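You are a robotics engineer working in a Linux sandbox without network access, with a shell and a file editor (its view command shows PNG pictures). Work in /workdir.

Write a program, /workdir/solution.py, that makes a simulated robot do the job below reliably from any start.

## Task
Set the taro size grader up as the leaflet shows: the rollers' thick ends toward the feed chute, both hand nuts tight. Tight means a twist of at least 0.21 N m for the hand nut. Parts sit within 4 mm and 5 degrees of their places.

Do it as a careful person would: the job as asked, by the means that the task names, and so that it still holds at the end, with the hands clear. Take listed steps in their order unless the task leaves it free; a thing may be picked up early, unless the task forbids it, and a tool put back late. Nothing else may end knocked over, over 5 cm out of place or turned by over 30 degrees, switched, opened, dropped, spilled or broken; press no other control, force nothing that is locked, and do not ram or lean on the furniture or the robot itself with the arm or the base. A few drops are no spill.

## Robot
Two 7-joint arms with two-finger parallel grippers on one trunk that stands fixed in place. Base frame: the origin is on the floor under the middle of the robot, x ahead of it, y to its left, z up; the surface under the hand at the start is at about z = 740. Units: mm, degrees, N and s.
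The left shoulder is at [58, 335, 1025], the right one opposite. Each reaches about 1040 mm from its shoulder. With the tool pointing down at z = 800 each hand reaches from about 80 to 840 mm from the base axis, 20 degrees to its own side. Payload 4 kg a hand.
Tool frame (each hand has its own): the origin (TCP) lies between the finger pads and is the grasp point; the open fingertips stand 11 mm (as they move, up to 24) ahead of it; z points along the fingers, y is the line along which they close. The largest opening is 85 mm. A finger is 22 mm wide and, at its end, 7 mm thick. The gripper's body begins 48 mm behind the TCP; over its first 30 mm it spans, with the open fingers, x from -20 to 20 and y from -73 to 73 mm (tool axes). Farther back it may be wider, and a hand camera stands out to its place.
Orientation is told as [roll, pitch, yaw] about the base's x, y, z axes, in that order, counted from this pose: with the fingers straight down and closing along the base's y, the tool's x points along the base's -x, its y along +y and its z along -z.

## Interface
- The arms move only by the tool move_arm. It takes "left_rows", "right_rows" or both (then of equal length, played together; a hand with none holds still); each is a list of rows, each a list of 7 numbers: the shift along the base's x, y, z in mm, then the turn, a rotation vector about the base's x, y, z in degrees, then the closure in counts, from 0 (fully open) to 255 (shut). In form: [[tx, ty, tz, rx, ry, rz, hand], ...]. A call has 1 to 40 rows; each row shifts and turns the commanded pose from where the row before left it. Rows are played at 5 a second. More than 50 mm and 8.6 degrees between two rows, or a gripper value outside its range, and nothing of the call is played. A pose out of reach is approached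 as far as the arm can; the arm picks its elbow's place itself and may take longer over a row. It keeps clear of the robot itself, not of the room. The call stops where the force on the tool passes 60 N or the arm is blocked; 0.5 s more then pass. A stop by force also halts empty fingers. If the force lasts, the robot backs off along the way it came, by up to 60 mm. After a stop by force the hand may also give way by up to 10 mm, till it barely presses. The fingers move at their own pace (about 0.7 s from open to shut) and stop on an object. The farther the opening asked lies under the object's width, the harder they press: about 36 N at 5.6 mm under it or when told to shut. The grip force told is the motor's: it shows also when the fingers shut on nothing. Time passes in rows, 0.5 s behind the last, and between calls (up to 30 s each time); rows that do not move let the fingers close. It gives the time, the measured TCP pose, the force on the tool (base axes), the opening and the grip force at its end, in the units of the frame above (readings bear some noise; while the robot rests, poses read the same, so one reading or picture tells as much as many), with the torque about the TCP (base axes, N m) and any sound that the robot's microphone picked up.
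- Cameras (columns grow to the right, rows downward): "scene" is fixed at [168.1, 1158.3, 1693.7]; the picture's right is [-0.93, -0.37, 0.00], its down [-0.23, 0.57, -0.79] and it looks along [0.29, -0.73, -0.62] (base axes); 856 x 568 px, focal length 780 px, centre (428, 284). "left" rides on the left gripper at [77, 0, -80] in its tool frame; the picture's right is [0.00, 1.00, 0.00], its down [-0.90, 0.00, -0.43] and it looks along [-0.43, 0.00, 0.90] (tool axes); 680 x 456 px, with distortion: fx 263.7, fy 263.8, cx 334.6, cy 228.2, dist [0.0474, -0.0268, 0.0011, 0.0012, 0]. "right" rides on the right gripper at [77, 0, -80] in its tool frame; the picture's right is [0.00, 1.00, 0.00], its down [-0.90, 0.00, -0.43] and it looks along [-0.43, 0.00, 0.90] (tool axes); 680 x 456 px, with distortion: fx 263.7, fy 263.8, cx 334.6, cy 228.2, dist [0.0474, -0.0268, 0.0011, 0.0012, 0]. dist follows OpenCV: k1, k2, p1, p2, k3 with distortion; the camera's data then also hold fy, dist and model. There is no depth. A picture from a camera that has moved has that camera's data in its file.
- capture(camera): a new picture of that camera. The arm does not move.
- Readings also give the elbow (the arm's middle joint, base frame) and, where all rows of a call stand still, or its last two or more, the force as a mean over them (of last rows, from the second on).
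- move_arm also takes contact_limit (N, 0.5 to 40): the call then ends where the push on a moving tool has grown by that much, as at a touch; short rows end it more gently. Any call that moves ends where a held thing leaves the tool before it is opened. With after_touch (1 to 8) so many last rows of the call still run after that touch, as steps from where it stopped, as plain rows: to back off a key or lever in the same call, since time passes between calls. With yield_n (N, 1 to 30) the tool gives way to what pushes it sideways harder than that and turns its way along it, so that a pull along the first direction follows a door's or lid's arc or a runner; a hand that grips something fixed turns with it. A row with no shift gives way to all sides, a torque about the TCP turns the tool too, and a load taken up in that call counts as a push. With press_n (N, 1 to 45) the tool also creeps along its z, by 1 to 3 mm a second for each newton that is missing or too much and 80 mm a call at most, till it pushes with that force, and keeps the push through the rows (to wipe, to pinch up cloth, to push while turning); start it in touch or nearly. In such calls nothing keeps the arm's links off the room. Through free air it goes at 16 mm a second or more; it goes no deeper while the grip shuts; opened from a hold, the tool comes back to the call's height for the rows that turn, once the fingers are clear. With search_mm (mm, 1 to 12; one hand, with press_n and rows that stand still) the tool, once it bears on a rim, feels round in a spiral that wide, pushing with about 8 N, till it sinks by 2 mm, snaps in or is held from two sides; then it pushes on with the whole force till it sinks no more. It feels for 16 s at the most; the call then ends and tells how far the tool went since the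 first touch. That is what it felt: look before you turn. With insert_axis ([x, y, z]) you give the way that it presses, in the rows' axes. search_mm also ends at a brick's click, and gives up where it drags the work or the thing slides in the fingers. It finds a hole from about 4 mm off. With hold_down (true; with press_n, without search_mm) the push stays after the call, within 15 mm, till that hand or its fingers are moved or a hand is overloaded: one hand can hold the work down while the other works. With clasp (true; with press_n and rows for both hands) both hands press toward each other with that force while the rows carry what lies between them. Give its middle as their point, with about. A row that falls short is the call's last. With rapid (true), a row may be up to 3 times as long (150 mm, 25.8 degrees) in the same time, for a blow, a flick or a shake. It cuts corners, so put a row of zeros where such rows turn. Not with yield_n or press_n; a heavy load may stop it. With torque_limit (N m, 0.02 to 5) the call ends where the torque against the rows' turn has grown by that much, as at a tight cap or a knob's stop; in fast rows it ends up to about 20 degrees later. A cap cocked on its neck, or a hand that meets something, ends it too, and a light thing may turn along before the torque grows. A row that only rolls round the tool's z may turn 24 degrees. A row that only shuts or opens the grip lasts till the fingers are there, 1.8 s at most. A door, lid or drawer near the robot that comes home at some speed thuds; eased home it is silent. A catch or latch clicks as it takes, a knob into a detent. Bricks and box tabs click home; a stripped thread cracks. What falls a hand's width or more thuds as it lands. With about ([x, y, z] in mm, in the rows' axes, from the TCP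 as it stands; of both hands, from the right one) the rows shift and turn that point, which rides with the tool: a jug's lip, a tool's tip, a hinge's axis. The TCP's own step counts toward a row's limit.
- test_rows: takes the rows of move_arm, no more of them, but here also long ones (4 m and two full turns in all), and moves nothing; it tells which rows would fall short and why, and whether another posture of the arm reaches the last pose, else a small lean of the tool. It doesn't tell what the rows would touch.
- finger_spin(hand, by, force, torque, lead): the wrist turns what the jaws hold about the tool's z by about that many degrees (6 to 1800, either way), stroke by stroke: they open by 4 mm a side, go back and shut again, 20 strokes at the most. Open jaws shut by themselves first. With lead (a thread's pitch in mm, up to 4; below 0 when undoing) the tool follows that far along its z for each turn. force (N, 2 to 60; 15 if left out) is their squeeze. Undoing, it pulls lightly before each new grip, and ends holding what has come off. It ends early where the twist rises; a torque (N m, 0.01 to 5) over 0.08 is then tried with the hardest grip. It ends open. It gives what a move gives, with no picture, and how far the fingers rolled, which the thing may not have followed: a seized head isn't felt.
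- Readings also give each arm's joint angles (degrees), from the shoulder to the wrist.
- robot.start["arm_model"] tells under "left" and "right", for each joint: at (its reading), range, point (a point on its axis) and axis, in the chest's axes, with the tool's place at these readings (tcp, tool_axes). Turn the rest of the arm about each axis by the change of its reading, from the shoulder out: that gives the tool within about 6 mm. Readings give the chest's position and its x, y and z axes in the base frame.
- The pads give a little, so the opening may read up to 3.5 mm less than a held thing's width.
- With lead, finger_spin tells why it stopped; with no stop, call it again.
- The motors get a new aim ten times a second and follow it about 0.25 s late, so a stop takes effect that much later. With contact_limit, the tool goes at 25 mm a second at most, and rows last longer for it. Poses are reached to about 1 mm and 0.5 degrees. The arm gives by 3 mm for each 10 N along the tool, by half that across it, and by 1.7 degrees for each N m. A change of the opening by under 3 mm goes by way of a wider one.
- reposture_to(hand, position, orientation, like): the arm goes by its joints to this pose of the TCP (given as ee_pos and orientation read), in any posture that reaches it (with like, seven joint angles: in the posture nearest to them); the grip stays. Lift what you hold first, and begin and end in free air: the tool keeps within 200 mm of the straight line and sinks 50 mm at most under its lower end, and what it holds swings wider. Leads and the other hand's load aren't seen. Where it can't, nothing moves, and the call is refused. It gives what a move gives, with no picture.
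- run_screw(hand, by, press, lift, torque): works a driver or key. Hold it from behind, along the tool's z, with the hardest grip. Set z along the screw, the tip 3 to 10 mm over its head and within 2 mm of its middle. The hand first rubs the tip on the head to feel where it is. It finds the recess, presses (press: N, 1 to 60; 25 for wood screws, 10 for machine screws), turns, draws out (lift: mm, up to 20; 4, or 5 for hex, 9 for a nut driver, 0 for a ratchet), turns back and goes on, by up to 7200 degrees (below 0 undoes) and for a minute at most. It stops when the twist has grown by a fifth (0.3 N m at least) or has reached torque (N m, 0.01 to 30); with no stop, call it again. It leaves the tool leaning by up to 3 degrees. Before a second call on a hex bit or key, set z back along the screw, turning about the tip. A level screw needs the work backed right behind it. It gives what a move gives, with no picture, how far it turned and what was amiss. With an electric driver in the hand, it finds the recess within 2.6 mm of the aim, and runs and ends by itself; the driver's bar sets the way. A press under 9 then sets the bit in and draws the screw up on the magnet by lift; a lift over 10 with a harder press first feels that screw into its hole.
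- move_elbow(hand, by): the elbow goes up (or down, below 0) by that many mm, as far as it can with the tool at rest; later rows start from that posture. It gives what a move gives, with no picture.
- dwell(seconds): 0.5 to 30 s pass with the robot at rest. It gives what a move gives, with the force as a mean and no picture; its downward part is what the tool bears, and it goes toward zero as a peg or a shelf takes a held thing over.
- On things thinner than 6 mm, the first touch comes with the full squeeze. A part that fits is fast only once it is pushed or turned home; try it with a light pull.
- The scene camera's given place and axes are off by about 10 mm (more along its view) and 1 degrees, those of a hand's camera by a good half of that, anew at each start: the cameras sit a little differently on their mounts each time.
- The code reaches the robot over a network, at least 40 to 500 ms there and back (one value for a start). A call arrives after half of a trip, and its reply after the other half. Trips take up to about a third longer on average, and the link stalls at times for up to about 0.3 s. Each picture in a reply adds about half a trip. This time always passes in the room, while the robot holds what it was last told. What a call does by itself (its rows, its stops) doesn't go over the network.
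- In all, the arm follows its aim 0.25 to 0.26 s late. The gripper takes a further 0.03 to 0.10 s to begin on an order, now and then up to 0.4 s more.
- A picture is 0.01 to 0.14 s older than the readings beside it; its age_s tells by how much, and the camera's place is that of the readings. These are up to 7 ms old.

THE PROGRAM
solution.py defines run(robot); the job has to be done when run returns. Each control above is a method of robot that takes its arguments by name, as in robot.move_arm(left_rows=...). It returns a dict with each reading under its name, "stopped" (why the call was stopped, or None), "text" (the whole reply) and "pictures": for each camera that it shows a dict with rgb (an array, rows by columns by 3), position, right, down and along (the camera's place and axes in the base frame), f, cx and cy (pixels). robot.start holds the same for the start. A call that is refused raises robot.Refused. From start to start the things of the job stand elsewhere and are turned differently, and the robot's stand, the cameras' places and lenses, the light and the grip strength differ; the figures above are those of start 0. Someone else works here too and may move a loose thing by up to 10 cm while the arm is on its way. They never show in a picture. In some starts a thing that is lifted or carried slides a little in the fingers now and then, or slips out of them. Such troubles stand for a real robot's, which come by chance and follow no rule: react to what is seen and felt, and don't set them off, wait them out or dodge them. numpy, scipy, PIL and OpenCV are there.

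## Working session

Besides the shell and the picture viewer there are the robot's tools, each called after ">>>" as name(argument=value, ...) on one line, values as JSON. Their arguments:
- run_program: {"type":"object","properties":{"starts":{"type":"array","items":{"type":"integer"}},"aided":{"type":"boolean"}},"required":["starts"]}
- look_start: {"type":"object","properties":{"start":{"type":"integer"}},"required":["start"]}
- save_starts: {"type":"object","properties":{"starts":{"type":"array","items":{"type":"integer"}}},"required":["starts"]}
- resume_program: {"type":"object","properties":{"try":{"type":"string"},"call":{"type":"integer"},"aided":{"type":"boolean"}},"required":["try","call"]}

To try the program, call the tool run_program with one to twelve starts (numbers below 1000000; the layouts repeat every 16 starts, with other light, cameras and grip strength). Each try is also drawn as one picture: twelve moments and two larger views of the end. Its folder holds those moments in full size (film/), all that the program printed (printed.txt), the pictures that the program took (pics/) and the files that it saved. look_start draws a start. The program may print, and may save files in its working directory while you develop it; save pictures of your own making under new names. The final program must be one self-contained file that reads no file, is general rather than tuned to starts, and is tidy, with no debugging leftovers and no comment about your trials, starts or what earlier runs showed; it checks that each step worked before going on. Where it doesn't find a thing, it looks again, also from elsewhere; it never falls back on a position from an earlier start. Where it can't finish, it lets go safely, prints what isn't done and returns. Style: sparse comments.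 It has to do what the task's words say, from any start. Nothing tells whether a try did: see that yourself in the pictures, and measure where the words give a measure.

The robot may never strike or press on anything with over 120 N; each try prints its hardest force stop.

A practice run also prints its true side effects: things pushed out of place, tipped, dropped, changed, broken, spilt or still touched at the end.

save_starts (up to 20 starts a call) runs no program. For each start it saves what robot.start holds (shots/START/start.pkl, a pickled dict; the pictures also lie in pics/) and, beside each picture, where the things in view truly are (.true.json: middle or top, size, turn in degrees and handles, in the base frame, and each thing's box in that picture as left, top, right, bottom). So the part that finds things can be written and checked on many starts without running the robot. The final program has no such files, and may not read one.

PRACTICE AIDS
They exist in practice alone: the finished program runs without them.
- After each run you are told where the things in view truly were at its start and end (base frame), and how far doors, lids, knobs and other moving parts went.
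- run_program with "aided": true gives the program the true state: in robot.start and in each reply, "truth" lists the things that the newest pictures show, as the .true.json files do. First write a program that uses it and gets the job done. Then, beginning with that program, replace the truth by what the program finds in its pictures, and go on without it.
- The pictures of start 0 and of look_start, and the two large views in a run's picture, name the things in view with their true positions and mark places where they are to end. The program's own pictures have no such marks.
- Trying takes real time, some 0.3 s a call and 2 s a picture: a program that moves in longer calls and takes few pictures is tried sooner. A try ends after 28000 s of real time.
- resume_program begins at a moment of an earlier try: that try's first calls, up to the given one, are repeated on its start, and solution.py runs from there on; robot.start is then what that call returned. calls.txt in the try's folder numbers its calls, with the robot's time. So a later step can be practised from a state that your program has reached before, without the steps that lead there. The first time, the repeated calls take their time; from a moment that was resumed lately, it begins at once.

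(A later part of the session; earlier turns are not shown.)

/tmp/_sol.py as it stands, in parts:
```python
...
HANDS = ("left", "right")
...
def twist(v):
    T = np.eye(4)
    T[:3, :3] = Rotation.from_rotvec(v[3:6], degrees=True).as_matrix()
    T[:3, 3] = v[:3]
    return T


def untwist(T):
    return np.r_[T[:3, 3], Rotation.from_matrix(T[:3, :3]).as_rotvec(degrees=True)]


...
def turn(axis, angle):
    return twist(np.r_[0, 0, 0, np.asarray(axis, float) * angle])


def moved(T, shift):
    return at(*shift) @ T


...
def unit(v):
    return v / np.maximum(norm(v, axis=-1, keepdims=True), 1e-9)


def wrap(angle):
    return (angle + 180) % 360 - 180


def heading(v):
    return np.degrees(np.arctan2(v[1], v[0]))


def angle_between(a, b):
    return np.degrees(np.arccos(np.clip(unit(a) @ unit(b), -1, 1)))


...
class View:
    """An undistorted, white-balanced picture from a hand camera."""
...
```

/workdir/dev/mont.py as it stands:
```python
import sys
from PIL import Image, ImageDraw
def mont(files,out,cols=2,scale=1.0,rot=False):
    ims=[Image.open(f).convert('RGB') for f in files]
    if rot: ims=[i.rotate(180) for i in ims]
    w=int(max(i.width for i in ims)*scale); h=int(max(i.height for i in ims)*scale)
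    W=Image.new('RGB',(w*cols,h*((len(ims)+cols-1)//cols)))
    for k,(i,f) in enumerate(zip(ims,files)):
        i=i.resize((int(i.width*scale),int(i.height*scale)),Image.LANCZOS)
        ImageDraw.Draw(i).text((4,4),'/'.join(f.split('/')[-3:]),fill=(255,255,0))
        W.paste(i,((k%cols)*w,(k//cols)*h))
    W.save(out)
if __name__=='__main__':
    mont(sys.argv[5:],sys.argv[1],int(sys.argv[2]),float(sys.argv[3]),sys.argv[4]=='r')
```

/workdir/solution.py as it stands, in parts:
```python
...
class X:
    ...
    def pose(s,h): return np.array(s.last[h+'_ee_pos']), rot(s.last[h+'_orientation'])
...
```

View /tmp/a.png

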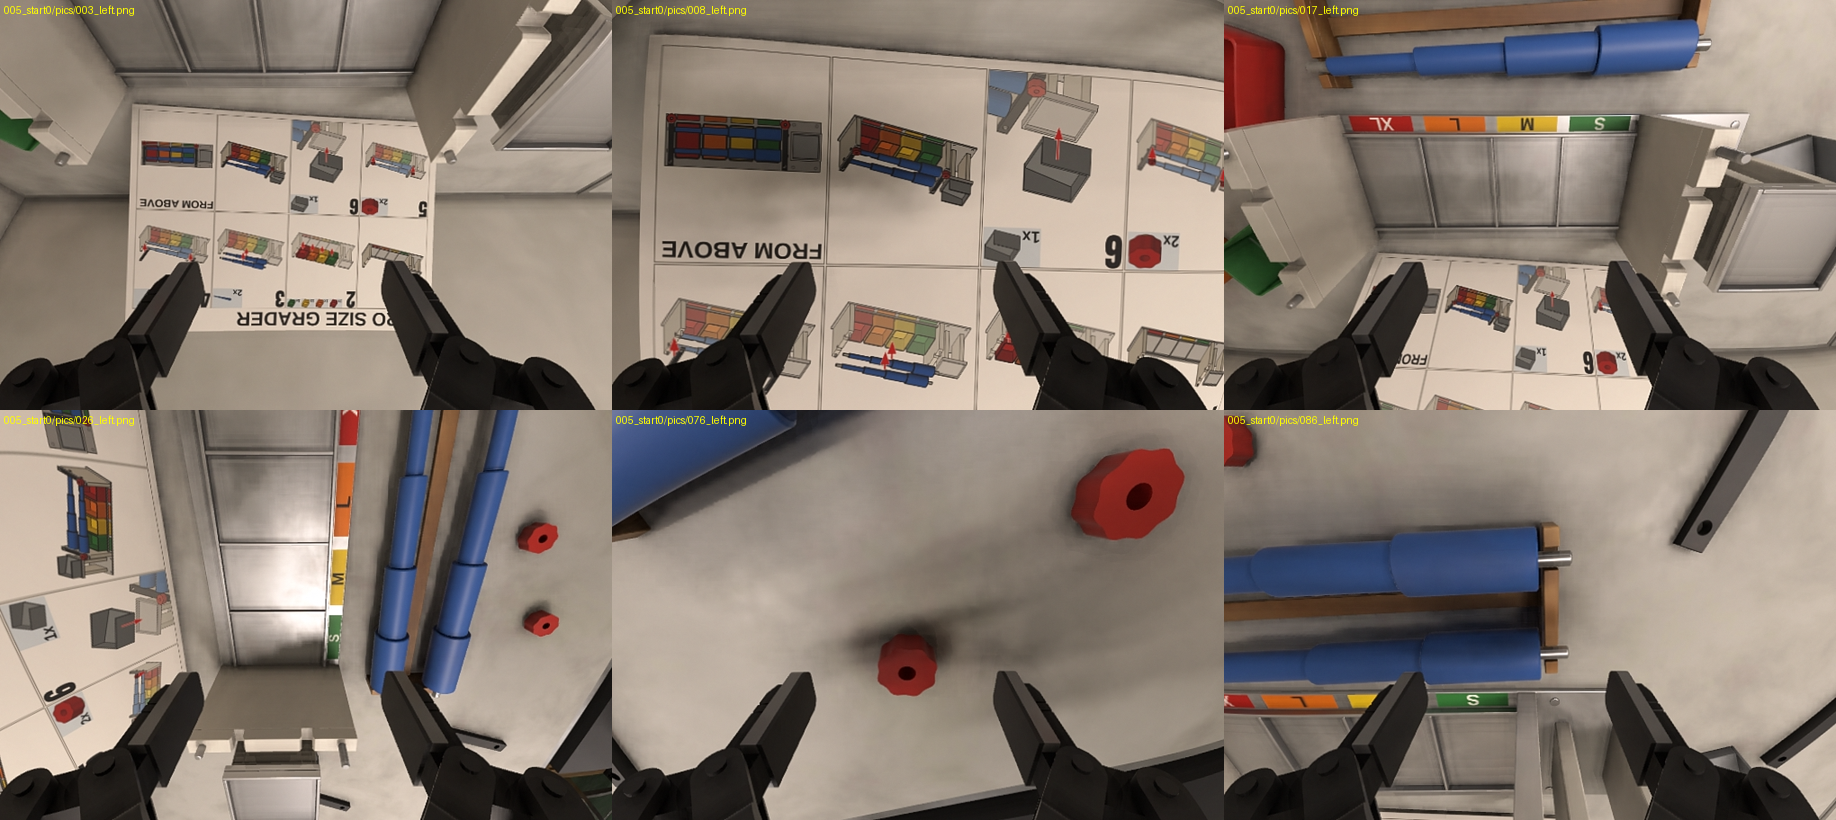

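```bash
cd /workdir; python3 - <<'E'
import pickle,numpy as np
d=pickle.load(open('shots/0/start.pkl','rb'))
print([k for k in d]); 
for h in ('left','right'):
    m=d['arm_model'][h]
    print(m if not isinstance(m,dict) else {k:v for k,v in m.items()})
print({k:(v if k!='rgb' else v.shape) for k,v in d['pictures']['left'].items()})
print(d['text'][:1500])
E
cat runs/005_start0/calls.txt | head -8; cat runs/005_start0/pics/003_left.json
```

```text
['stopped', 'text', 't', 'left_ee_pos', 'left_orientation', 'left_ft_force', 'left_torque', 'left_grip_width', 'left_grip_force', 'left_joint angles', 'left_elbow', 'right_ee_pos', 'right_orientation', 'right_ft_force', 'right_torque', 'right_grip_width', 'right_grip_force', 'right_joint angles', 'right_elbow', 'chest position', 'chest axes', 'pictures', 'arm_model']
{'at': [-22.2, 22.85, -47.12, 85.67, 16.86, 78.82, 154.03], 'range': [[-175.0, 175.0], [-126.0, 126.0], [-175.0, 175.0], [2.0, 145.0], [-175.0, 175.0], [-117.0, 117.0], [-175.0, 175.0]], 'point': [[60.0, 330.0, -128.4], [58.0, 335.0, 0.0], [131.2, 371.7, 193.9], [204.5, 397.0, 389.6], [386.0, 301.8, 351.0], [479.4, 256.2, 330.5], [479.3, 256.1, 163.0]], 'axis': [[0.0, 0.0, -1.0], [-0.3778, 0.9259, 0.0], [0.3595, 0.1467, 0.9216], [0.3682, 0.8851, -0.2845], [0.8822, -0.4292, -0.1938], [0.4376, 0.8992, 0.0001], [0.0, 0.0, -1.0]], 'slides': [False, False, False, False, False, False, False], 'tcp': [479.3, 256.1, 21.0], 'tool_axes': [[-1.0, -0.0005, 0.0], [-0.0005, 1.0, 0.0], [0.0, 0.0, -1.0]]}
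{'at': [-7.31, 19.28, -44.98, 85.75, 13.69, 80.6, 141.72], 'range': [[-175.0, 175.0], [-126.0, 126.0], [-175.0, 175.0], [2.0, 145.0], [-175.0, 175.0], [-117.0, 117.0], [-175.0, 175.0]], 'point': [[60.0, -330.0, -128.4], [59.3, -335.3, 0.0], [127.4, -350.5, 198.6], [192.7, -354.3, 398.7], [350.4, -221.9, 366.2], [432.3, -157.0, 348.9], [432.3, -156.8, 181.5]], 'axis': [[0.0, 0.0, 1.0], [0.1273, 0.9919, 0.0], [-0.3275, 0.042, -0.9439], [-0.5718, 0.7865, 0.2334], [-0.7744, -0.6114, 0.163], [-0.6197, 0.7848, 0.0], [-0.0002, -0.0002, 1.0]], 'slides': [False, False, False, False, False, False, False], 'tcp': [432.3, -156.8, 39.4], 'tool_axes': [[-1.0, -0.0003, -0.0002], [-0.0003, 1.0, 0.0002], [0.0002, 0.0002, -1.0]]}
{'position': array([ 401.5,  256.8, 1126.8]), 'right': array([-7.0e-04,  1.0e+00, -1.1e-03]), 'down': array([0.9031, 0.0011, 0.4294]), 'along': array([ 4.294e-01, -7.000e-04, -9.031e-01]), 'f': 263.7, 'cx': 334.6, 'cy': 228.2, 'fy': 263.8, 'dist': array([ 0.0474, -0.0268,  0.0011,  0.0012,  0.    ]), 'model': 'radial', 'age_s': 0.054, 'rgb': (456, 680, 3)}
t: 0.0
left_ee_pos: [479.2, 256.4, 1045.9]
left_orientation: [0.0, 0.0, 0.0]
left_ft_force: [-0.3, -0.6, 1.3]
left_torque: [0.0, 0.03, 0.02]
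left_grip_width: 85.3
left_grip_force: 0.1
left_joint angles: [-22.2, 22.8, -47.1, 85.7, 16.9, 78.8, 154.0]
left_elbow: [204.0, 395.5, 1416.8]
right_ee_pos: [432.3, -156.7, 1064.3]
right_orientation: [0.0, 0.0, 0.0]
right_ft_force: [0.0, 0.0, 0.2]
right_torque: [0.0, 0.0, -0.02]
right_grip_width: 85.4
right_grip_force: 0.1
right_joint angles: [-7.3, 19.3, -45.0, 85.8, 13.7, 80.6, 141.7]
right_elbow: [194.4, -353.0, 1424.2]
chest position: [-0.0, -0.0, 1024.7]
chest axes: [[1.0, 0.0004, 0.0], [-0.0004, 1.0, 0.0], [0.0, 0.0, 1.0]]
1 1.8 s move_arm
2 4.2 s move_arm
3 4.3 s capture
4 6.2 s move_arm
5 6.2 s capture
6 7.7 s move_arm
7 7.8 s capture
8 9.2 s move_arm
{"position": [590.1, 61.9, 1023.4], "right": [0.0006, 1.0, -0.0004], "down": [0.4963, 0.0001, 0.8682], "along": [0.8682, -0.0006, -0.4963], "f": 263.7, "cx": 334.6, "cy": 228.2, "fy": 263.8, "dist": [0.0474, -0.0268, 0.0011, 0.0012, 0], "model": "radial", "age_s": 0.045}
```

```bash
cd /workdir; python3 - <<'E'
import pickle,numpy as np,os
for s in sorted(map(int,os.listdir('shots'))):
    d=pickle.load(open(f'shots/{s}/start.pkl','rb'))
    print(s,d['chest position'],d['arm_model']['left']['point'][1],d['arm_model']['right']['point'][1],d['pictures']['scene']['position'],d['pictures']['left']['cx'],d['pictures']['left']['dist'][:2])
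E
cat > src/d_arm.py <<'E'


# ---------------------------------------------------------------- the arms

DOWN = turn(Y, 180)
UPPER_ARM, FOREARM, WRIST = 421.0, 314.5, 309.5
LONGEST_SPAN, SHORTEST_SPAN = 718.0, 290.0


def pointing(position, yaw, lean=(0.0, 0.0)):
    """A tool pose: fingers down, turned by yaw, then leant by a level rotation vector."""
    return twist(np.r_[position, lean, 0]) @ at(yaw=yaw) @ DOWN


def yaw_and_lean(T):
    lean = unit(np.cross(-Z, T[:3, 2])) * angle_between(-Z, T[:3, 2])
    return heading((turn(lean, -1) @ T @ DOWN)[:3, 0]), lean[:2]


def glide(start, end, extra_yaw=0.0, step=45.0, turn_step=7.5):
    """Poses from after start up to end, along a straight line."""
    (yaw0, lean0), (yaw1, lean1) = yaw_and_lean(start), yaw_and_lean(end)
    shift, swing = end[:3, 3] - start[:3, 3], wrap(yaw1 - yaw0) + extra_yaw
    count = int(max(norm(shift) / step, np.hypot(swing, norm(lean1 - lean0)) / turn_step)) + 1
    return [pointing(start[:3, 3] + s * shift, yaw0 + s * swing, lean0 + s * (lean1 - lean0))
            for s in np.arange(1, count + 1) / count]


def closure_for(opening):
    return float(np.interp(opening, [0, 7.8, 18.5, 35.2, 52.4, 68.4, 85.3], [255, 230, 200, 150, 100, 50, 0]))


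Posture = namedtuple("Posture", "elbow wrist span bend roll")


class Arm:
    def __init__(self, robot, hand):
        self.robot, self.hand = robot, hand
        self.side = 1 if hand == "left" else -1
        start = robot.start
        self.shoulder = np.add(start["chest position"], start["arm_model"][hand]["point"][1])
        self.mount, self.bias, self.closure = np.zeros(7), np.zeros(3), 0.0
        self.read(start)

    def read(self, reply):
        value = lambda name: np.array(reply[f"{self.hand}_{name}"], float)
        self.pose = at(*value("ee_pos") + self.bias)
        self.pose[:3, :3] = Rotation.from_euler("xyz", value("orientation"), degrees=True).as_matrix() @ DOWN[:3, :3]
        self.opening, self.force, self.elbow = float(value("grip_width")), value("ft_force"), value("elbow")
        return reply

    def posture(self, T):
        """The arm with its elbow up. Roll is 0 where the last joint's range has its gap."""
        wrist = T[:3, 3] - WRIST * T[:3, 2]
        span, line = norm(wrist - self.shoulder), unit(wrist - self.shoulder)
        along = (UPPER_ARM ** 2 - FOREARM ** 2 + span ** 2) / (2 * span)
        elbow = self.shoulder + along * line + unit(Z - line * line[2]) * np.sqrt(max(UPPER_ARM ** 2 - along ** 2, 0))
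        back = unit(elbow - wrist) @ T[:3, :3]
        return Posture(elbow, wrist, span, np.degrees(np.arccos(-back[2])), heading(back) % 360)

    def play(self, poses, opening=None, rest=2, **options):
        """Moves through the poses. Returns why it was stopped, or None."""
        if opening is not None:
            self.closure = closure_for(opening)
        rows, last = [], self.pose
        for T in list(poses) + [poses[-1] if len(poses) else last] * rest:
            swing = Rotation.from_matrix(T[:3, :3] @ last[:3, :3].T).as_rotvec(degrees=True)
            rows.append([*(T[:3, 3] - last[:3, 3]).tolist(), *swing.tolist(), self.closure])
            last = T
        for k in range(0, len(rows), 40):
            reply = self.read(self.robot.move_arm(**{f"{self.hand}_rows": rows[k:k + 40]}, **options))
            if reply["stopped"]:
                return reply["stopped"]
        return None

    def look(self):
        picture = self.robot.capture(camera=self.hand)["pictures"][self.hand]
        view = View(picture, self.mount, self.opening)
        self.bias = self.bias + view.tool[:3, 3] - self.pose[:3, 3]
        self.pose = view.tool
        return view
E
cat > dev/rec.py <<'E'


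# ---- development only
import pickle, time
np.set_printoptions(precision=2, suppress=True, linewidth=200)
class Recorder:
    def __init__(s, robot):
        s._r = robot; s.start = robot.start; s.Refused = robot.Refused; s.log = []; s.last = robot.start
        s._f = open('log.pkl', 'wb'); s._put('start', {}, robot.start); s.n = 0
    def _put(s, name, kw, reply):
        r = dict(reply)
        r['pictures'] = {c: {k: v for k, v in p.items() if k != 'rgb'} for c, p in reply.get('pictures', {}).items()}
        pickle.dump((name, kw, r), s._f); s._f.flush()
    def __getattr__(s, name):
        def call(**kw):
            reply = getattr(s._r, name)(**kw); s.n += 1
            s._put(name, kw, reply)
            if name != 'capture': s.last = reply
            extra = [l for l in reply.get('text', '').split('\n') if l and not l.startswith(('left_', 'right_', 't:', 'chest', 'left joints allow', 'right joints allow', 'truth'))]
            if name != 'capture' and (extra or reply.get('stopped')):
                print(f'   [{s.n} t={reply.get("t")}] {name}', {k: v for k, v in kw.items() if not k.endswith('rows')}, 'stopped=', reply.get('stopped'), extra)
            return reply
        return call
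E
cat > dev/build.sh <<'E'
#!/bin/bash
# usage: build.sh [extra files...]  -> solution.py
cd /workdir; cat src/[a-y]_*.py "$@" > solution.py; python3 -m py_compile solution.py && wc -l solution.py
E
chmod +x dev/build.sh
cat > dev/x1.py <<'E'

def run(robot):
    robot = Recorder(robot)
    L, R = Arm(robot, 'left'), Arm(robot, 'right')
    def say(a, tag=''):
        p = a.posture(a.pose)
        print(robot.n, tag, a.hand, a.pose[:3, 3], np.round(yaw_and_lean(a.pose)[0], 2), yaw_and_lean(a.pose)[1], 'J', robot.last[a.hand + '_joint angles'], 'elbow', a.elbow, 'model', p.elbow, np.array(p[2:]))
    def go(a, T, extra=0, **k):
        a.play(glide(a.pose, T, extra), **k); say(a)
    def up(a):
        a.read(robot.move_elbow(hand=a.hand, by=200)); say(a, 'elbow')
    L.look(); R.look(); print(L.bias, R.bias)
    say(L); say(R); up(L); up(R)
    go(R, pointing((380, -300, 1050), -90)); up(R)
    for yaw, y in ((90, 100), (180, 60), (270, 100)):
        go(L, pointing((640, y, 950), yaw)); up(L); L.look()
    # small moves
    for k in range(4):
        T = pointing((600 + 20 * k, 150, 950 - 10 * k), 250)
        go(L, T)
        for i in range(3):
            L.play([T]); print('   err', untwist(L.pose @ inv(T))[3:], L.pose[:3, 3] - T[:3, 3])
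        T = moved(T, (0, 0, -15)); L.play(glide(L.pose, T, step=4)); print('   down', untwist(L.pose @ inv(T))[3:], L.pose[:3, 3] - T[:3, 3])
        T = moved(T, (0, 0, -15)); L.play(glide(L.pose, T, step=4), contact_limit=5); print('   down c', untwist(L.pose @ inv(T))[3:], L.pose[:3, 3] - T[:3, 3])
    # leaflet from the side
    go(L, pointing((760, 400, 950), 270, (-15, -20))); L.look()
    go(L, pointing((850, 420, 900), 270, (-30, -30))); L.look()
    go(L, pointing((700, 300, 1050), 180, (0, -25))); L.look()
    go(L, pointing((560, 100, 1080), 180, (0, -25))); L.look()
    # the right hand seen from the left one
    go(L, pointing((450, 300, 1100), 180)); up(L)
    go(L, pointing((450, 250, 1150), 270, (-70, 0)))
    go(R, pointing((450, -50, 1000), -90)); up(R)
    for yaw, w in ((-90, 85), (-135, 85), (-180, 85), (-180, 20), (-225, 20), (-270, 20)):
        go(R, pointing((450, -50, 1000), yaw), opening=w, rest=5); L.look()
    go(L, pointing((450, 150, 1060), 270, (-80, 0)))
    for yaw, w in ((-270, 20), (-180, 20), (-180, 50), (-180, 85), (-90, 85)):
        go(R, pointing((450, -50, 1000), yaw), opening=w, rest=5); L.look()
    go(L, pointing((450, 300, 1100), 180)); up(L)
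    go(R, pointing((450, -250, 1080), -90)); up(R); R.look()
    go(R, pointing((560, -300, 1050), -180)); up(R); R.look()
    go(R, pointing((620, -250, 1050), -270)); up(R); R.look()
    go(R, pointing((700, -330, 1000), -200, (0, -20))); up(R); R.look()
E
dev/build.sh dev/rec.py dev/x1.py
```

```text
0 [-0.0, -0.0, 1024.7] [58.0, 335.0, 0.0] [59.3, -335.3, 0.0] [ 168.1 1158.3 1693.7] 334.6 [ 0.0474 -0.0268]
2 [-0.1, -0.0, 1024.7] [55.5, 332.9, 0.0] [61.0, -335.3, 0.0] [  95.5 1150.  2107.7] 334.6 [ 0.0474 -0.0268]
3 [-0.1, -0.0, 1024.8] [60.0, 335.4, 0.0] [60.7, -335.3, 0.0] [ 180.8  660.6 1618.5] 334.6 [ 0.0474 -0.0268]
4 [0.1, -0.1, 1024.8] [57.5, 334.8, 0.0] [59.2, -335.3, 0.0] [ 181.9 1094.5 1736.1] 334.6 [ 0.0474 -0.0268]
5 [0.1, 0.2, 1024.9] [59.1, 335.3, 0.0] [57.6, -334.8, 0.0] [ 379.4  703.4 1683.1] 334.6 [ 0.0474 -0.0268]
6 [0.0, 0.2, 1024.8] [60.4, 335.4, 0.0] [57.3, -334.6, 0.0] [ 143.9  230.6 2274.8] 334.6 [ 0.0474 -0.0268]
7 [0.0, -0.0, 1024.7] [60.0, 335.4, 0.0] [57.8, -334.9, 0.0] [-134.9 1202.8 2002.9] 334.6 [ 0.0474 -0.0268]
8 [-0.0, 0.2, 1024.7] [59.2, 335.3, 0.0] [61.6, -335.1, 0.0] [  94.3 1096.5 1583.1] 334.6 [ 0.0474 -0.0268]
9 [-0.1, -0.0, 1024.8] [59.0, 335.3, 0.0] [60.7, -335.3, 0.0] [ 155.3  763.1 1522.7] 334.6 [ 0.0474 -0.0268]
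10 [-0.0, 0.1, 1024.8] [59.9, 335.4, 0.0] [58.8, -335.2, 0.0] [  90.2  618.1 2091.3] 334.6 [ 0.0474 -0.0268]
11 [0.1, -0.0, 1024.8] [60.6, 335.3, 0.0] [56.8, -334.3, 0.0] [ 402.5  672.8 1532.6] 334.6 [ 0.0474 -0.0268]
13 [-0.0, 0.1, 1024.8] [57.8, 334.9, 0.0] [62.1, -334.9, 0.0] [ 263.4  652.5 1676. ] 334.6 [ 0.0474 -0.0268]
14 [0.1, -0.1, 1024.8] [58.8, 335.2, 0.0] [59.4, -335.3, 0.0] [ 273.1  666.2 1694.2] 334.6 [ 0.0474 -0.0268]
15 [0.1, 0.1, 1024.9] [60.6, 335.3, 0.0] [57.3, -334.6, 0.0] [ 301.3  593.6 1671.2] 334.6 [ 0.0474 -0.0268]
17 [0.1, 0.1, 1024.8] [60.0, 335.4, 0.0] [61.3, -335.2, 0.0] [  51.2  816.5 1495.5] 334.6 [ 0.0474 -0.0268]
28 [-0.2, 0.0, 1024.8] [59.4, 335.3, 0.0] [57.1, -334.6, 0.0] [ 108.3  721.3 1458.7] 334.6 [ 0.0474 -0.0268]
33 [0.1, -0.2, 1024.7] [55.7, 333.2, 0.0] [60.4, -335.4, 0.0] [ 172.9  638.1 1745.6] 334.6 [ 0.0474 -0.0268]
578 solution.py
```

>>> run_program(starts=[0], aided=true)

```text
start 0: the program ran to its end; ended at 131 s after 89 calls; force stops 0; side effects: none; picture: runs/006_start0/film.png
truly, at the start (base frame, mm): green grade cup middle [775.0, -267.0, 768.0], turned -150.0 degrees; yellow grade cup middle [556.0, -425.0, 768.0], turned 127.0 degrees; orange grade cup middle [795.0, -438.0, 768.0], turned -19.0 degrees; red grade cup middle [581.0, -241.0, 768.0], turned 68.0 degrees; stepped roller middle [484.0, 43.0, 770.0], turned -87.0 degrees; keeper bar middle [393.0, 346.0, 745.0], turned 72.0 degrees; stepped roller middle [556.0, 46.0, 770.0], turned -87.0 degrees; keeper bar middle [643.0, 523.0, 745.0], turned 64.0 degrees; feed chute middle [688.0, 382.0, 766.0], turned -159.0 degrees; hand nut middle [355.0, 126.0, 749.0], turned -1.0 degrees; hand nut middle [405.0, 20.0,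 749.0], turned 142.0 degrees; roller rest middle [519.0, 44.0, 756.0], turned -87.0 degrees
truly, at the end (base frame, mm): green grade cup middle [775.0, -267.0, 768.0], turned -150.0 degrees; yellow grade cup middle [556.0, -425.0, 768.0], turned 127.0 degrees; orange grade cup middle [795.0, -438.0, 768.0], turned -19.0 degrees; red grade cup middle [581.0, -241.0, 768.0], turned 68.0 degrees; stepped roller middle [484.0, 43.0, 770.0], turned -87.0 degrees; keeper bar middle [393.0, 346.0, 745.0], turned 72.0 degrees; stepped roller middle [556.0, 46.0, 770.0], turned -87.0 degrees; keeper bar middle [643.0, 523.0, 745.0], turned 64.0 degrees; feed chute middle [688.0, 382.0, 766.0], turned -159.0 degrees; hand nut middle [355.0, 126.0, 749.0], turned -1.0 degrees; hand nut middle [405.0, 20.0, 749.0], turned 142.0 degrees; roller rest middle [519.0, 44.0, 756.0], turned -87.0 degrees
  0.2] J [7.9, 10.9, 4.4, 84.4, -0.9, 84.8, -3.4] elbow [ 141.6  323.  1439.2] model [ 139.65  327.72 1437.64] [551.7   85.09 184.99]
   [77 t=114.6] move_elbow {'hand': 'left', 'by': 200} stopped= None ['left hand out of reach, approached as far as the arm can: row 1']
77 elbow left [ 450.58  299.92 1100.03] 180.0 [0.  0.2] J [7.8, 10.9, 4.4, 84.5, -0.9, 84.8, -3.4] elbow [ 141.6  323.  1439.2] model [ 139.66  327.72 1437.64] [551.63  85.07 185.09]
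78  right [ 450.66 -249.7  1079.86] -89.9 [ 0.1 -0.1] J [-3.0, 12.9, -18.4, 85.9, 4.0, 81.6, 74.5] elbow [ 150.7 -343.  1436.2] model [ 146.24 -316.38 1436.19] [541.25  81.32 257.83]
   [79 t=117.5] move_elbow {'hand': 'right', 'by': 200} stopped= None ['right hand out of reach, approached as far as the arm can: row 1']
79 elbow right [ 450.56 -249.9  1079.86] -89.9 [ 0.1 -0.1] J [-3.0, 12.9, -18.4, 86.0, 4.0, 81.6, 74.5] elbow [ 150.7 -343.  1436.2] model [ 146.12 -316.44 1436.22] [541.15  81.31 257.86]
81  right [ 558.62 -299.74 1050.14] 179.9 [ 0.2 -0. ] J [3.5, 26.5, 0.5, 71.0, -0.4, 82.5, -3.0] elbow [ 246.8 -323.7 1400.6] model [ 247.6  -322.3  1401.02] [602.24  82.43 175.98]
   [82 t=122.2] move_elbow {'hand': 'right', 'by': 200} stopped= None ['right hand out of reach, approached as far as the arm can: row 1']
82 elbow right [ 558.62 -299.84 1050.24] 179.9 [ 0.2 -0.1] J [3.5, 26.4, 0.5, 71.0, -0.4, 82.5, -3.0] elbow [ 247.9 -327.9 1401.1] model [ 247.08 -322.36 1401.28] [601.84  82.3  175.98]
84  right [ 619.78 -249.88 1050.32] 89.9 [-0.2  0.2] J [16.8, 37.2, 19.6, 53.7, -11.5, 90.8, -91.2] elbow [ 307.5 -263.8 1359. ] model [ 310.03 -296.68 1360.68] [659.65  90.07  81.14]
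   [85 t=126.7] move_elbow {'hand': 'right', 'by': 200} stopped= None ['right hand out of reach, approached as far as the arm can: row 1']
85 elbow right [ 619.78 -249.88 1050.62] 90.0 [-0.2  0.1] J [16.8, 37.2, 19.6, 53.8, -11.5, 90.8, -91.1] elbow [ 307.5 -263.8 1359. ] model [ 309.5  -296.72 1361.08] [659.34  89.95  81.23]
87  right [ 698.83 -331.17  999.75] 160.27 [  0.12 -19.96] J [1.8, 33.2, 3.8, 72.5, -3.1, 54.5, -17.4] elbow [ 291.6 -328.9 1378.6] model [ 290.63 -333.77 1376.45] [596.48  54.21 159.88]
   [88 t=130.8] move_elbow {'hand': 'right', 'by': 200} stopped= None ['right hand out of reach, approached as far as the arm can: row 1']
88 elbow right [ 698.83 -331.17  999.85] 160.27 [  0.12 -19.96] J [1.8, 33.2, 3.8, 72.5, -3.1, 54.5, -17.4] elbow [ 291.6 -328.9 1378.6] model [ 290.6  -333.77 1376.46] [596.52  54.23 159.88]
```

```bash
cd /workdir; cut -c1-230 runs/006_start0/printed.txt | head -110; ls runs/006_start0/pics/*.png
```

```text
[-0.74  0.28  0.86] [-0.04  0.   -1.44]
2  left [ 478.46  256.68 1046.76] 0.04 [-0.05  0.03] J [-22.2, 22.8, -47.1, 85.7, 16.9, 78.8, 154.0] elbow [ 204.   395.5 1416.8] model [ 177.49  312.83 1427.78] [541.24  76.87  10.54]
2  right [ 432.26 -156.7  1062.86] -0.01 [-0.06  0.03] J [-7.3, 19.3, -45.0, 85.8, 13.7, 80.6, 141.7] elbow [ 194.4 -353.  1424.2] model [ 154.04 -289.87 1432.38] [540.46  79.05 334.36]
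   [3 t=1.6] move_elbow {'hand': 'left', 'by': 200} stopped= None ['left hand out of reach, approached as far as the arm can: row 1']
3 elbow left [ 478.46  256.58 1046.66] 0.0 [ 0. -0.] J [-15.7, 20.3, -36.3, 85.9, 12.1, 77.8, 158.5] elbow [ 195.6  374.6 1423.1] model [ 177.42  312.73 1427.79] [541.12  76.83  10.57]
   [4 t=3.0] move_elbow {'hand': 'right', 'by': 200} stopped= None ['right hand out of reach, approached as far as the arm can: row 1']
4 elbow right [ 432.16 -156.7  1062.86] 0.0 [ 0. -0.] J [3.3, 16.4, -29.0, 86.1, 8.0, 79.6, 147.3] elbow [ 177.2 -329.2 1431.1] model [ 153.75 -290.06 1432.47] [540.18  78.98 334.41]
5  right [ 379.86 -299.4  1049.86] -89.9 [ 0.1 -0.2] J [-6.4, 2.8, -12.1, 102.9, 0.5, 74.2, 84.3] elbow [  79.9 -339.2 1444.3] model [  78.08 -333.22 1445.28] [464.02  73.94 263.81]
   [6 t=7.3] move_elbow {'hand': 'right', 'by': 200} stopped= None ['right hand out of reach, approached as far as the arm can: row 1']
6 elbow right [ 379.86 -299.3  1049.76] -89.8 [ 0.1 -0.2] J [-6.4, 2.8, -12.1, 102.9, 0.5, 74.2, 84.3] elbow [  79.9 -339.2 1444.3] model [  78.12 -333.21 1445.27] [463.96  73.92 263.89]
7  left [639.76  99.58 951.06] 89.9 [ 0.3 -0. ] J [17.2, 49.0, -11.8, 49.6, 9.2, 82.2, 63.8] elbow [ 362.8  243.6 1302.4] model [ 351.09  215.58 1302.33] [671.02  82.48 112.11]
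   [8 t=11.8] move_elbow {'hand': 'left', 'by': 200} stopped= None ['left hand out of reach, approached as far as the arm can: row 1']
8 elbow left [639.76  99.78 951.26] 89.8 [ 0.2 -0. ] J [17.2, 48.9, -11.9, 49.7, 9.2, 82.2, 63.9] elbow [ 362.8  243.6 1302.4] model [ 350.97  216.   1302.63] [670.83  82.42 111.93]
10  left [639.64  60.28 948.47] 180.0 [-0.2 -0.1] J [26.9, 50.8, 6.1, 45.4, -4.8, 83.8, -22.6] elbow [ 353.5  185.1 1291.5] model [ 355.79  194.77 1287.18] [683.35  84.5  205.2 ]
   [11 t=16.5] move_elbow {'hand': 'left', 'by': 200} stopped= None ['left hand out of reach, approached as far as the arm can: row 1']
11 elbow left [639.64  60.18 948.57] 180.0 [-0.2 -0.2] J [26.9, 50.8, 6.0, 45.4, -4.8, 83.8, -22.6] elbow [ 353.5  185.1 1291.5] model [ 355.36  194.79 1287.69] [682.96  84.33 205.23]
13  left [640.32 100.98 950.39] -89.8 [-0.   0.1] J [30.5, 49.0, 23.7, 50.7, -17.8, 83.2, -102.5] elbow [ 336.6  176.3 1299. ] model [ 351.68  217.09 1302.35] [670.67  82.33 292.07]
   [14 t=21.6] move_elbow {'hand': 'left', 'by': 200} stopped= None ['left hand out of reach, approached as far as the arm can: row 1']
14 elbow left [640.62 100.98 950.59] -89.8 [-0.   0.1] J [27.1, 48.5, 14.6, 50.3, -11.0, 82.5, -106.0] elbow [ 343.3  189.9 1302.1] model [ 351.9   217.06 1302.1 ] [671.    82.41 292.06]
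16  left [599.79 149.46 949.54] -110.1 [-0.  0.] J [23.6, 39.7, 10.3, 67.2, -6.9, 73.6, -83.6] elbow [ 309.7  226.7 1349.1] model [ 314.15  247.28 1347.09] [618.77  73.74 268.8 ]
   err [ 0.  -0.  -0.1] [-0.11 -0.74 -0.46]
   err [ 0.  -0.  -0.1] [ 0.19  0.96 -0.26]
   err [ 0.  -0.   0.4] [-0.81  0.56  0.94]
   down [ 0.  -0.  -0.1] [ 0.09 -1.74 -0.76]
   down c [ 0.  -0.  -0.1] [ 0.19  0.86 -0.06]
22  left [620.39 150.86 940.44] -110.1 [-0.  0.] J [22.5, 42.9, 10.4, 63.0, -7.3, 74.7, -82.9] elbow [ 327.2  226.8 1332.2] model [ 331.78  245.36 1331.7 ] [633.18  74.93 268.03]
   err [ 0.  -0.  -0.1] [ 0.49 -0.24  0.24]
   err [ 0.  -0.   0.4] [-0.61 -0.24 -0.16]
   err [ 0.  -0.  -0.1] [-0.61 -0.44 -0.06]
   down [ 0.  -0.  -0.1] [ 0.19 -0.84  0.24]
   down c [ 0.  -0.  -0.1] [0.09 0.16 0.04]
28  left [639.29 149.96 931.14] -110.1 [-0.  0.] J [21.7, 46.0, 10.4, 58.4, -7.7, 76.1, -82.5] elbow [ 344.9  223.7 1315.5] model [ 348.19  242.62 1315.38] [647.12  76.25 267.56]
   err [ 0.  -0.   0.4] [ 0.69 -0.54 -0.76]
   err [-0.03 -0.09 -0.1 ] [ 0.29  0.56 -0.46]
   err [ 0.  -0.  -0.1] [ 0.69 -0.44  0.34]
   down [ 0.  -0.  -0.1] [-1.01  0.26 -0.06]
   down c [ 0.  -0.  -0.1] [1.39 0.36 0.44]
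34  left [659.59 148.46 919.64] -109.6 [-0.03 -0.09] J [21.0, 49.6, 10.6, 53.4, -8.2, 77.5, -82.7] elbow [ 361.7  222.3 1296.8] model [ 365.54  239.65 1295.94] [661.68  77.64 267.62]
   err [ 0.48  0.14 -0.1 ] [-0.41  0.46  0.54]
   err [-0.03 -0.09 -0.1 ] [0.09 1.46 0.24]
   err [-0.03 -0.09 -0.1 ] [0.49 0.66 0.04]
   down [-0.03 -0.09 -0.1 ] [-1.41 -1.14  0.14]
   down c [-0.19  0.07  0.1 ] [ 1.49 -0.54 -0.76]
40  left [759.59 402.56 950.94] -90.12 [-15.15 -19.9 ] J [-12.4, 47.5, 4.6, 57.0, -26.2, 62.1, -65.1] elbow [ 363.   399.7 1308. ] model [ 359.5   409.1  1309.04] [649.03  61.24 247.83]
42  left [850.82 418.68 898.7 ] -89.81 [-29.69 -30.07] J [-21.6, 64.9, -5.2, 39.5, -38.1, 61.3, -55.4] elbow [ 413.2  473.9 1204.6] model [ 415.84  462.61 1206.11] [692.21  62.15 234.18]
44  left [ 700.52  300.29 1051.22] 179.98 [ -0.1 -25. ] J [1.3, 29.0, -3.1, 72.4, 3.6, 53.7, -5.2] elbow [ 263.9  331.5 1393.9] model [ 261.89  321.38 1392.78] [597.74  53.86 184.57]
46  left [ 558.53  101.08 1079.26] -179.96 [  0.21 -25.  ] J [30.5, 17.7, -1.8, 84.6, 16.5, 57.3, -38.7] elbow [ 174.4  272.4 1423.7] model [ 168.07  265.04 1424.99] [551.53  57.65 218.56]
48  left [ 451.06  299.24 1100.25] -179.9 [ 0.1 -0.1] J [6.5, 10.8, 2.6, 84.5, -0.4, 84.6, -4.0] elbow [ 140.6  326.8 1440.4] model [ 138.61  327.55 1437.84] [551.05  84.78 185.39]
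   [49 t=69.2] move_elbow {'hand': 'left', 'by': 200} stopped= None ['left hand out of reach, approached as far as the arm can: row 1']
49 elbow left [ 451.16  299.14 1100.15] -179.9 [ 0.1 -0.1] J [6.5, 10.9, 2.6, 84.5, -0.4, 84.6, -4.0] elbow [ 141.2  327.1 1440.7] model [ 138.72  327.52 1437.82] [551.05  84.77 185.41]
50  left [ 449.56  248.64 1149.25] -89.96 [-70.    -0.14] J [-18.3, 23.8, 14.3, 96.5, -60.7, 107.2, -48.6] elbow [ 222.1  387.9 1409.6] model [ 206.82  412.83 1410.75] [497.76 101.99 231.92]
51  right [450.16 -51.6  999.26] -89.9 [-0.   0.2] J [22.1, 27.1, -20.8, 81.5, 9.6, 73.3, 46.5] elbow [ 240.9 -264.5 1398. ] model [ 208.29 -227.46 1403.4 ] [561.07  72.65 234.24]
   [52 t=76.5] move_elbow {'hand': 'right', 'by': 200} stopped= None ['right hand out of reach, approached as far as the arm can: row 1']
52 elbow right [450.16 -51.8  999.46] -89.9 [-0.   0.2] J [22.1, 27.0, -20.8, 81.6, 9.6, 73.2, 46.5] elbow [ 238.5 -261.9 1399.5] model [ 208.2  -227.6  1403.47] [561.07  72.67 234.26]
53  right [450.36 -49.4  999.26] -89.9 [-0.   0.2] J [22.3, 27.2, -20.8, 81.3, 9.6, 73.4, 46.3] elbow [ 239.3 -262.4 1402.5] model [ 208.94 -226.2  1402.78] [562.32  72.77 234.04]
55  right [ 449.96  -49.4  1000.46] -135.3 [-0.14  0.  ] J [28.9, 26.0, -10.5, 81.6, 5.0, 72.9, 4.9] elbow [ 221.1 -246.9 1401.5] model [ 207.82 -226.32 1403.26] [562.29  72.83 188.39]
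57  right [ 449.86  -50.6  1000.16] -179.8 [-0.   0.2] J [34.8, 25.4, -0.9, 81.9, 0.3, 72.8, -35.5] elbow [ 208.6 -231.9 1405. ] model [ 208.11 -227.12 1403.37] [561.82  72.83 144.22]
59  right [ 449.86  -49.9  1000.76] 179.8 [-0.4 -0.2] J [35.4, 25.4, -0.7, 81.9, 0.8, 72.8, -36.5] elbow [ 211.3 -230.7 1402.8] model [ 207.15 -226.14 1403.47] [562.08  72.84 143.22]
61  right [449.96 -49.6  999.56] 135.0 [ 0.21 -0.07] J [41.2, 25.2, 8.9, 82.5, -4.1, 72.5, -77.0] elbow [ 200.3 -212.2 1406. ] model [ 207.26 -227.42 1403.79] [560.49  72.29  98.94]
63  right [ 449.96  -50.   1000.36] 90.0 [ 0.1 -0. ] J [47.6, 25.6, 18.7, 82.6, -8.4, 73.1, -118.2] elbow [ 189.2 -196.  1400.9] model [ 207.4  -227.35 1403.72] [561.27  72.58  53.94]
65  left [ 449.91  150.68 1061.53] -90.15 [-79.8    0.13] J [-12.2, 33.6, 7.9, 112.3, -71.1, 95.3, -31.0] elbow [ 286.9  383.6 1376. ] model [ 280.3   403.14 1375.67] [420.55  91.03 212.68]
66  right [ 449.96  -50.1  1000.36] 90.0 [ 0.1 -0. ] J [47.6, 25.6, 18.7, 82.6, -8.4, 73.1, -118.2] elbow [ 189.2 -196.  1400.9] model [ 207.37 -227.4  1403.74] [561.22  72.57  53.95]
68  right [449.96 -50.2  999.66] 179.9 [-0.  -0.2] J [34.7, 25.3, -1.4, 82.2, 0.7, 72.3, -36.2] elbow [ 210.2 -233.8 1405.7] model [ 206.88 -227.3  1403.91] [560.34  72.31 143.66]
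70  right [ 449.96  -50.2  1000.66] 179.9 [-0.  -0.1] J [34.7, 25.3, -1.4, 82.1, 0.7, 72.5, -36.2] elbow [ 210.2 -233.8 1405.7] model [ 207.03 -227.34 1403.86] [561.22  72.59 143.72]
72  right [451.16 -49.8  999.46] 180.0 [-0.  -0.1] J [34.6, 25.4, -1.4, 82.0, 0.7, 72.4, -36.1] elbow [ 215.3 -232.5 1406. ] model [ 208.23 -226.64 1403.19] [561.65  72.48 143.87]
74  right [449.16 -50.3  999.56] -90.0 [-0.3  0.1] J [22.0, 27.2, -21.7, 81.5, 10.4, 73.5, 45.6] elbow [ 235.2 -264.9 1399. ] model [ 207.82 -226.26 1403.24] [561.63  72.83 233.66]
76  left [ 450.58  299.92 1100.13] 179.9 [0.  0.2] J [7.9, 10.9, 4.4, 84.4, -0.9, 84.8, -3.4] elbow [ 141.6  323.  1439.2] model [ 139.65  327.72 1437.64] [551.7   85.09 184.99]
   [77 t=114.6] move_elbow {'hand': 'left', 'by': 200} stopped= None ['left hand out of reach, approached as far as the arm can: row 1']
77 elbow left [ 450.58  299.92 1100.03] 180.0 [0.  0.2] J [7.8, 10.9, 4.4, 84.5, -0.9, 84.8, -3.4] elbow [ 141.6  323.  1439.2] model [ 139.66  327.72 1437.64] [551.63  85.07 185.09]
78  right [ 450.66 -249.7  1079.86] -89.9 [ 0.1 -0.1] J [-3.0, 12.9, -18.4, 85.9, 4.0, 81.6, 74.5] elbow [ 150.7 -343.  1436.2] model [ 146.24 -316.38 1436.19] [541.25  81.32 257.83]
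   [79 t=117.5] move_elbow {'hand': 'right', 'by': 200} stopped= None ['right hand out of reach, approached as far as the arm can: row 1']
79 elbow right [ 450.56 -249.9  1079.86] -89.9 [ 0.1 -0.1] J [-3.0, 12.9, -18.4, 86.0, 4.0, 81.6, 74.5] elbow [ 150.7 -343.  1436.2] model [ 146.12 -316.44 1436.22] [541.15  81.31 257.86]
81  right [ 558.62 -299.74 1050.14] 179.9 [ 0.2 -0. ] J [3.5, 26.5, 0.5, 71.0, -0.4, 82.5, -3.0] elbow [ 246.8 -323.7 1400.6] model [ 247.6  -322.3  1401.02] [602.24  82.43 175.98]
   [82 t=122.2] move_elbow {'hand': 'right', 'by': 200} stopped= None ['right hand out of reach, approached as far as the arm can: row 1']
82 elbow right [ 558.62 -299.84 1050.24] 179.9 [ 0.2 -0.1] J [3.5, 26.4, 0.5, 71.0, -0.4, 82.5, -3.0] elbow [ 247.9 -327.9 1401.1] model [ 247.08 -322.36 1401.28] [601.84  82.3  175.98]
84  right [ 619.78 -249.88 1050.32] 89.9 [-0.2  0.2] J [16.8, 37.2, 19.6, 53.7, -11.5, 90.8, -91.2] elbow [ 307.5 -263.8 1359. ] model [ 310.03 -296.68 1360.68] [659.65  90.07  81.14]
   [85 t=126.7] move_elbow {'hand': 'right', 'by': 200} stopped= None ['right hand out of reach, approached as far as the arm can: row 1']
85 elbow right [ 619.78 -249.88 1050.62] 90.0 [-0.2  0.1] J [16.8, 37.2, 19.6, 53.8, -11.5, 90.8, -91.1] elbow [ 307.5 -263.8 1359. ] model [ 309.5  -296.72 1361.08] [659.34  89.95  81.23]
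87  right [ 698.83 -331.17  999.75] 160.27 [  0.12 -19.96] J [1.8, 33.2, 3.8, 72.5, -3.1, 54.5, -17.4] elbow [ 291.6 -328.9 1378.6] model [ 290.63 -333.77 1376.45] [596.48  54.21 159.88]
   [88 t=130.8] move_elbow {'hand': 'right', 'by': 200} stopped= None ['right hand out of reach, approached as far as the arm can: row 1']
88 elbow right [ 698.83 -331.17  999.85] 160.27 [  0.12 -19.96] J [1.8, 33.2, 3.8, 72.5, -3.1, 54.5, -17.4] elbow [ 291.6 -328.9 1378.6] model [ 290.6  -333.77 1376.46] [596.52  54.23 159.88]
runs/006_start0/pics/000_left.png
runs/006_start0/pics/000_right.png
runs/006_start0/pics/000_scene.png
runs/006_start0/pics/001_left.png
runs/006_start0/pics/002_right.png
runs/006_start0/pics/011_left.png
runs/006_start0/pics/014_left.png
runs/006_start0/pics/018_left.png
runs/006_start0/pics/050_left.png
runs/006_start0/pics/053_left.png
runs/006_start0/pics/055_left.png
runs/006_start0/pics/058_left.png
runs/006_start0/pics/066_left.png
runs/006_start0/pics/069_left.png
runs/006_start0/pics/071_left.png
runs/006_start0/pics/073_left.png
runs/006_start0/pics/076_left.png
runs/006_start0/pics/078_left.png
runs/006_start0/pics/082_left.png
runs/006_start0/pics/084_left.png
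runs/006_start0/pics/087_left.png
runs/006_start0/pics/089_left.png
runs/006_start0/pics/092_left.png
runs/006_start0/pics/098_right.png
runs/006_start0/pics/101_right.png
runs/006_start0/pics/105_right.png
runs/006_start0/pics/108_right.png
```

```bash
cd /workdir; cat >> dev/lib.py <<'E'

import json
from PIL import Image
def load_log(run):
    out=[]
    with open(run+'/log.pkl','rb') as f:
        while True:
            try: out.append(pickle.load(f))
            except (EOFError,pickle.UnpicklingError): break
    files=[p for p in sorted(glob.glob(run+'/pics/*.png'),key=lambda p:int(p.split('/')[-1].split('_')[0])) if not p.split('/')[-1].startswith('000_')]
    k=0
    for name,kw,r in out:
        for c,p in r.get('pictures',{}).items():
            if name=='start': p['file']=f'{run}/pics/000_{c}.png'
            else: p['file']=files[k] if k<len(files) else None; k+=1
    return out
def with_rgb(p): return {**p,'rgb':np.array(Image.open(p['file']).convert('RGB'))}
def load_views(run,M=None):
    M=M or {h:np.zeros(7) for h in HANDS}; V={}; last=None
    for n,(name,kw,r) in enumerate(load_log(run)):
        if name!='capture': last=r
        elif kw['camera']!='scene':
            h=kw['camera']; v=View(with_rgb(r['pictures'][h]),M[h],last[h+'_grip_width']); v.hand=h; v.last=last; v.truth=r.get('truth'); V[n]=v
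    return V,M
np.set_printoptions(precision=2,suppress=True,linewidth=180)
E
python3 dev/mont.py /tmp/a.png 3 0.95 n runs/006_start0/pics/{066,069,071,073,078,082,084,089,092}_left.png; python3 dev/mont.py /tmp/b.png 3 0.95 r runs/006_start0/pics/{050,053,055,058}_left.png runs/006_start0/pics/{098,101,105,108}_right.png
```

```text
(no output)
```

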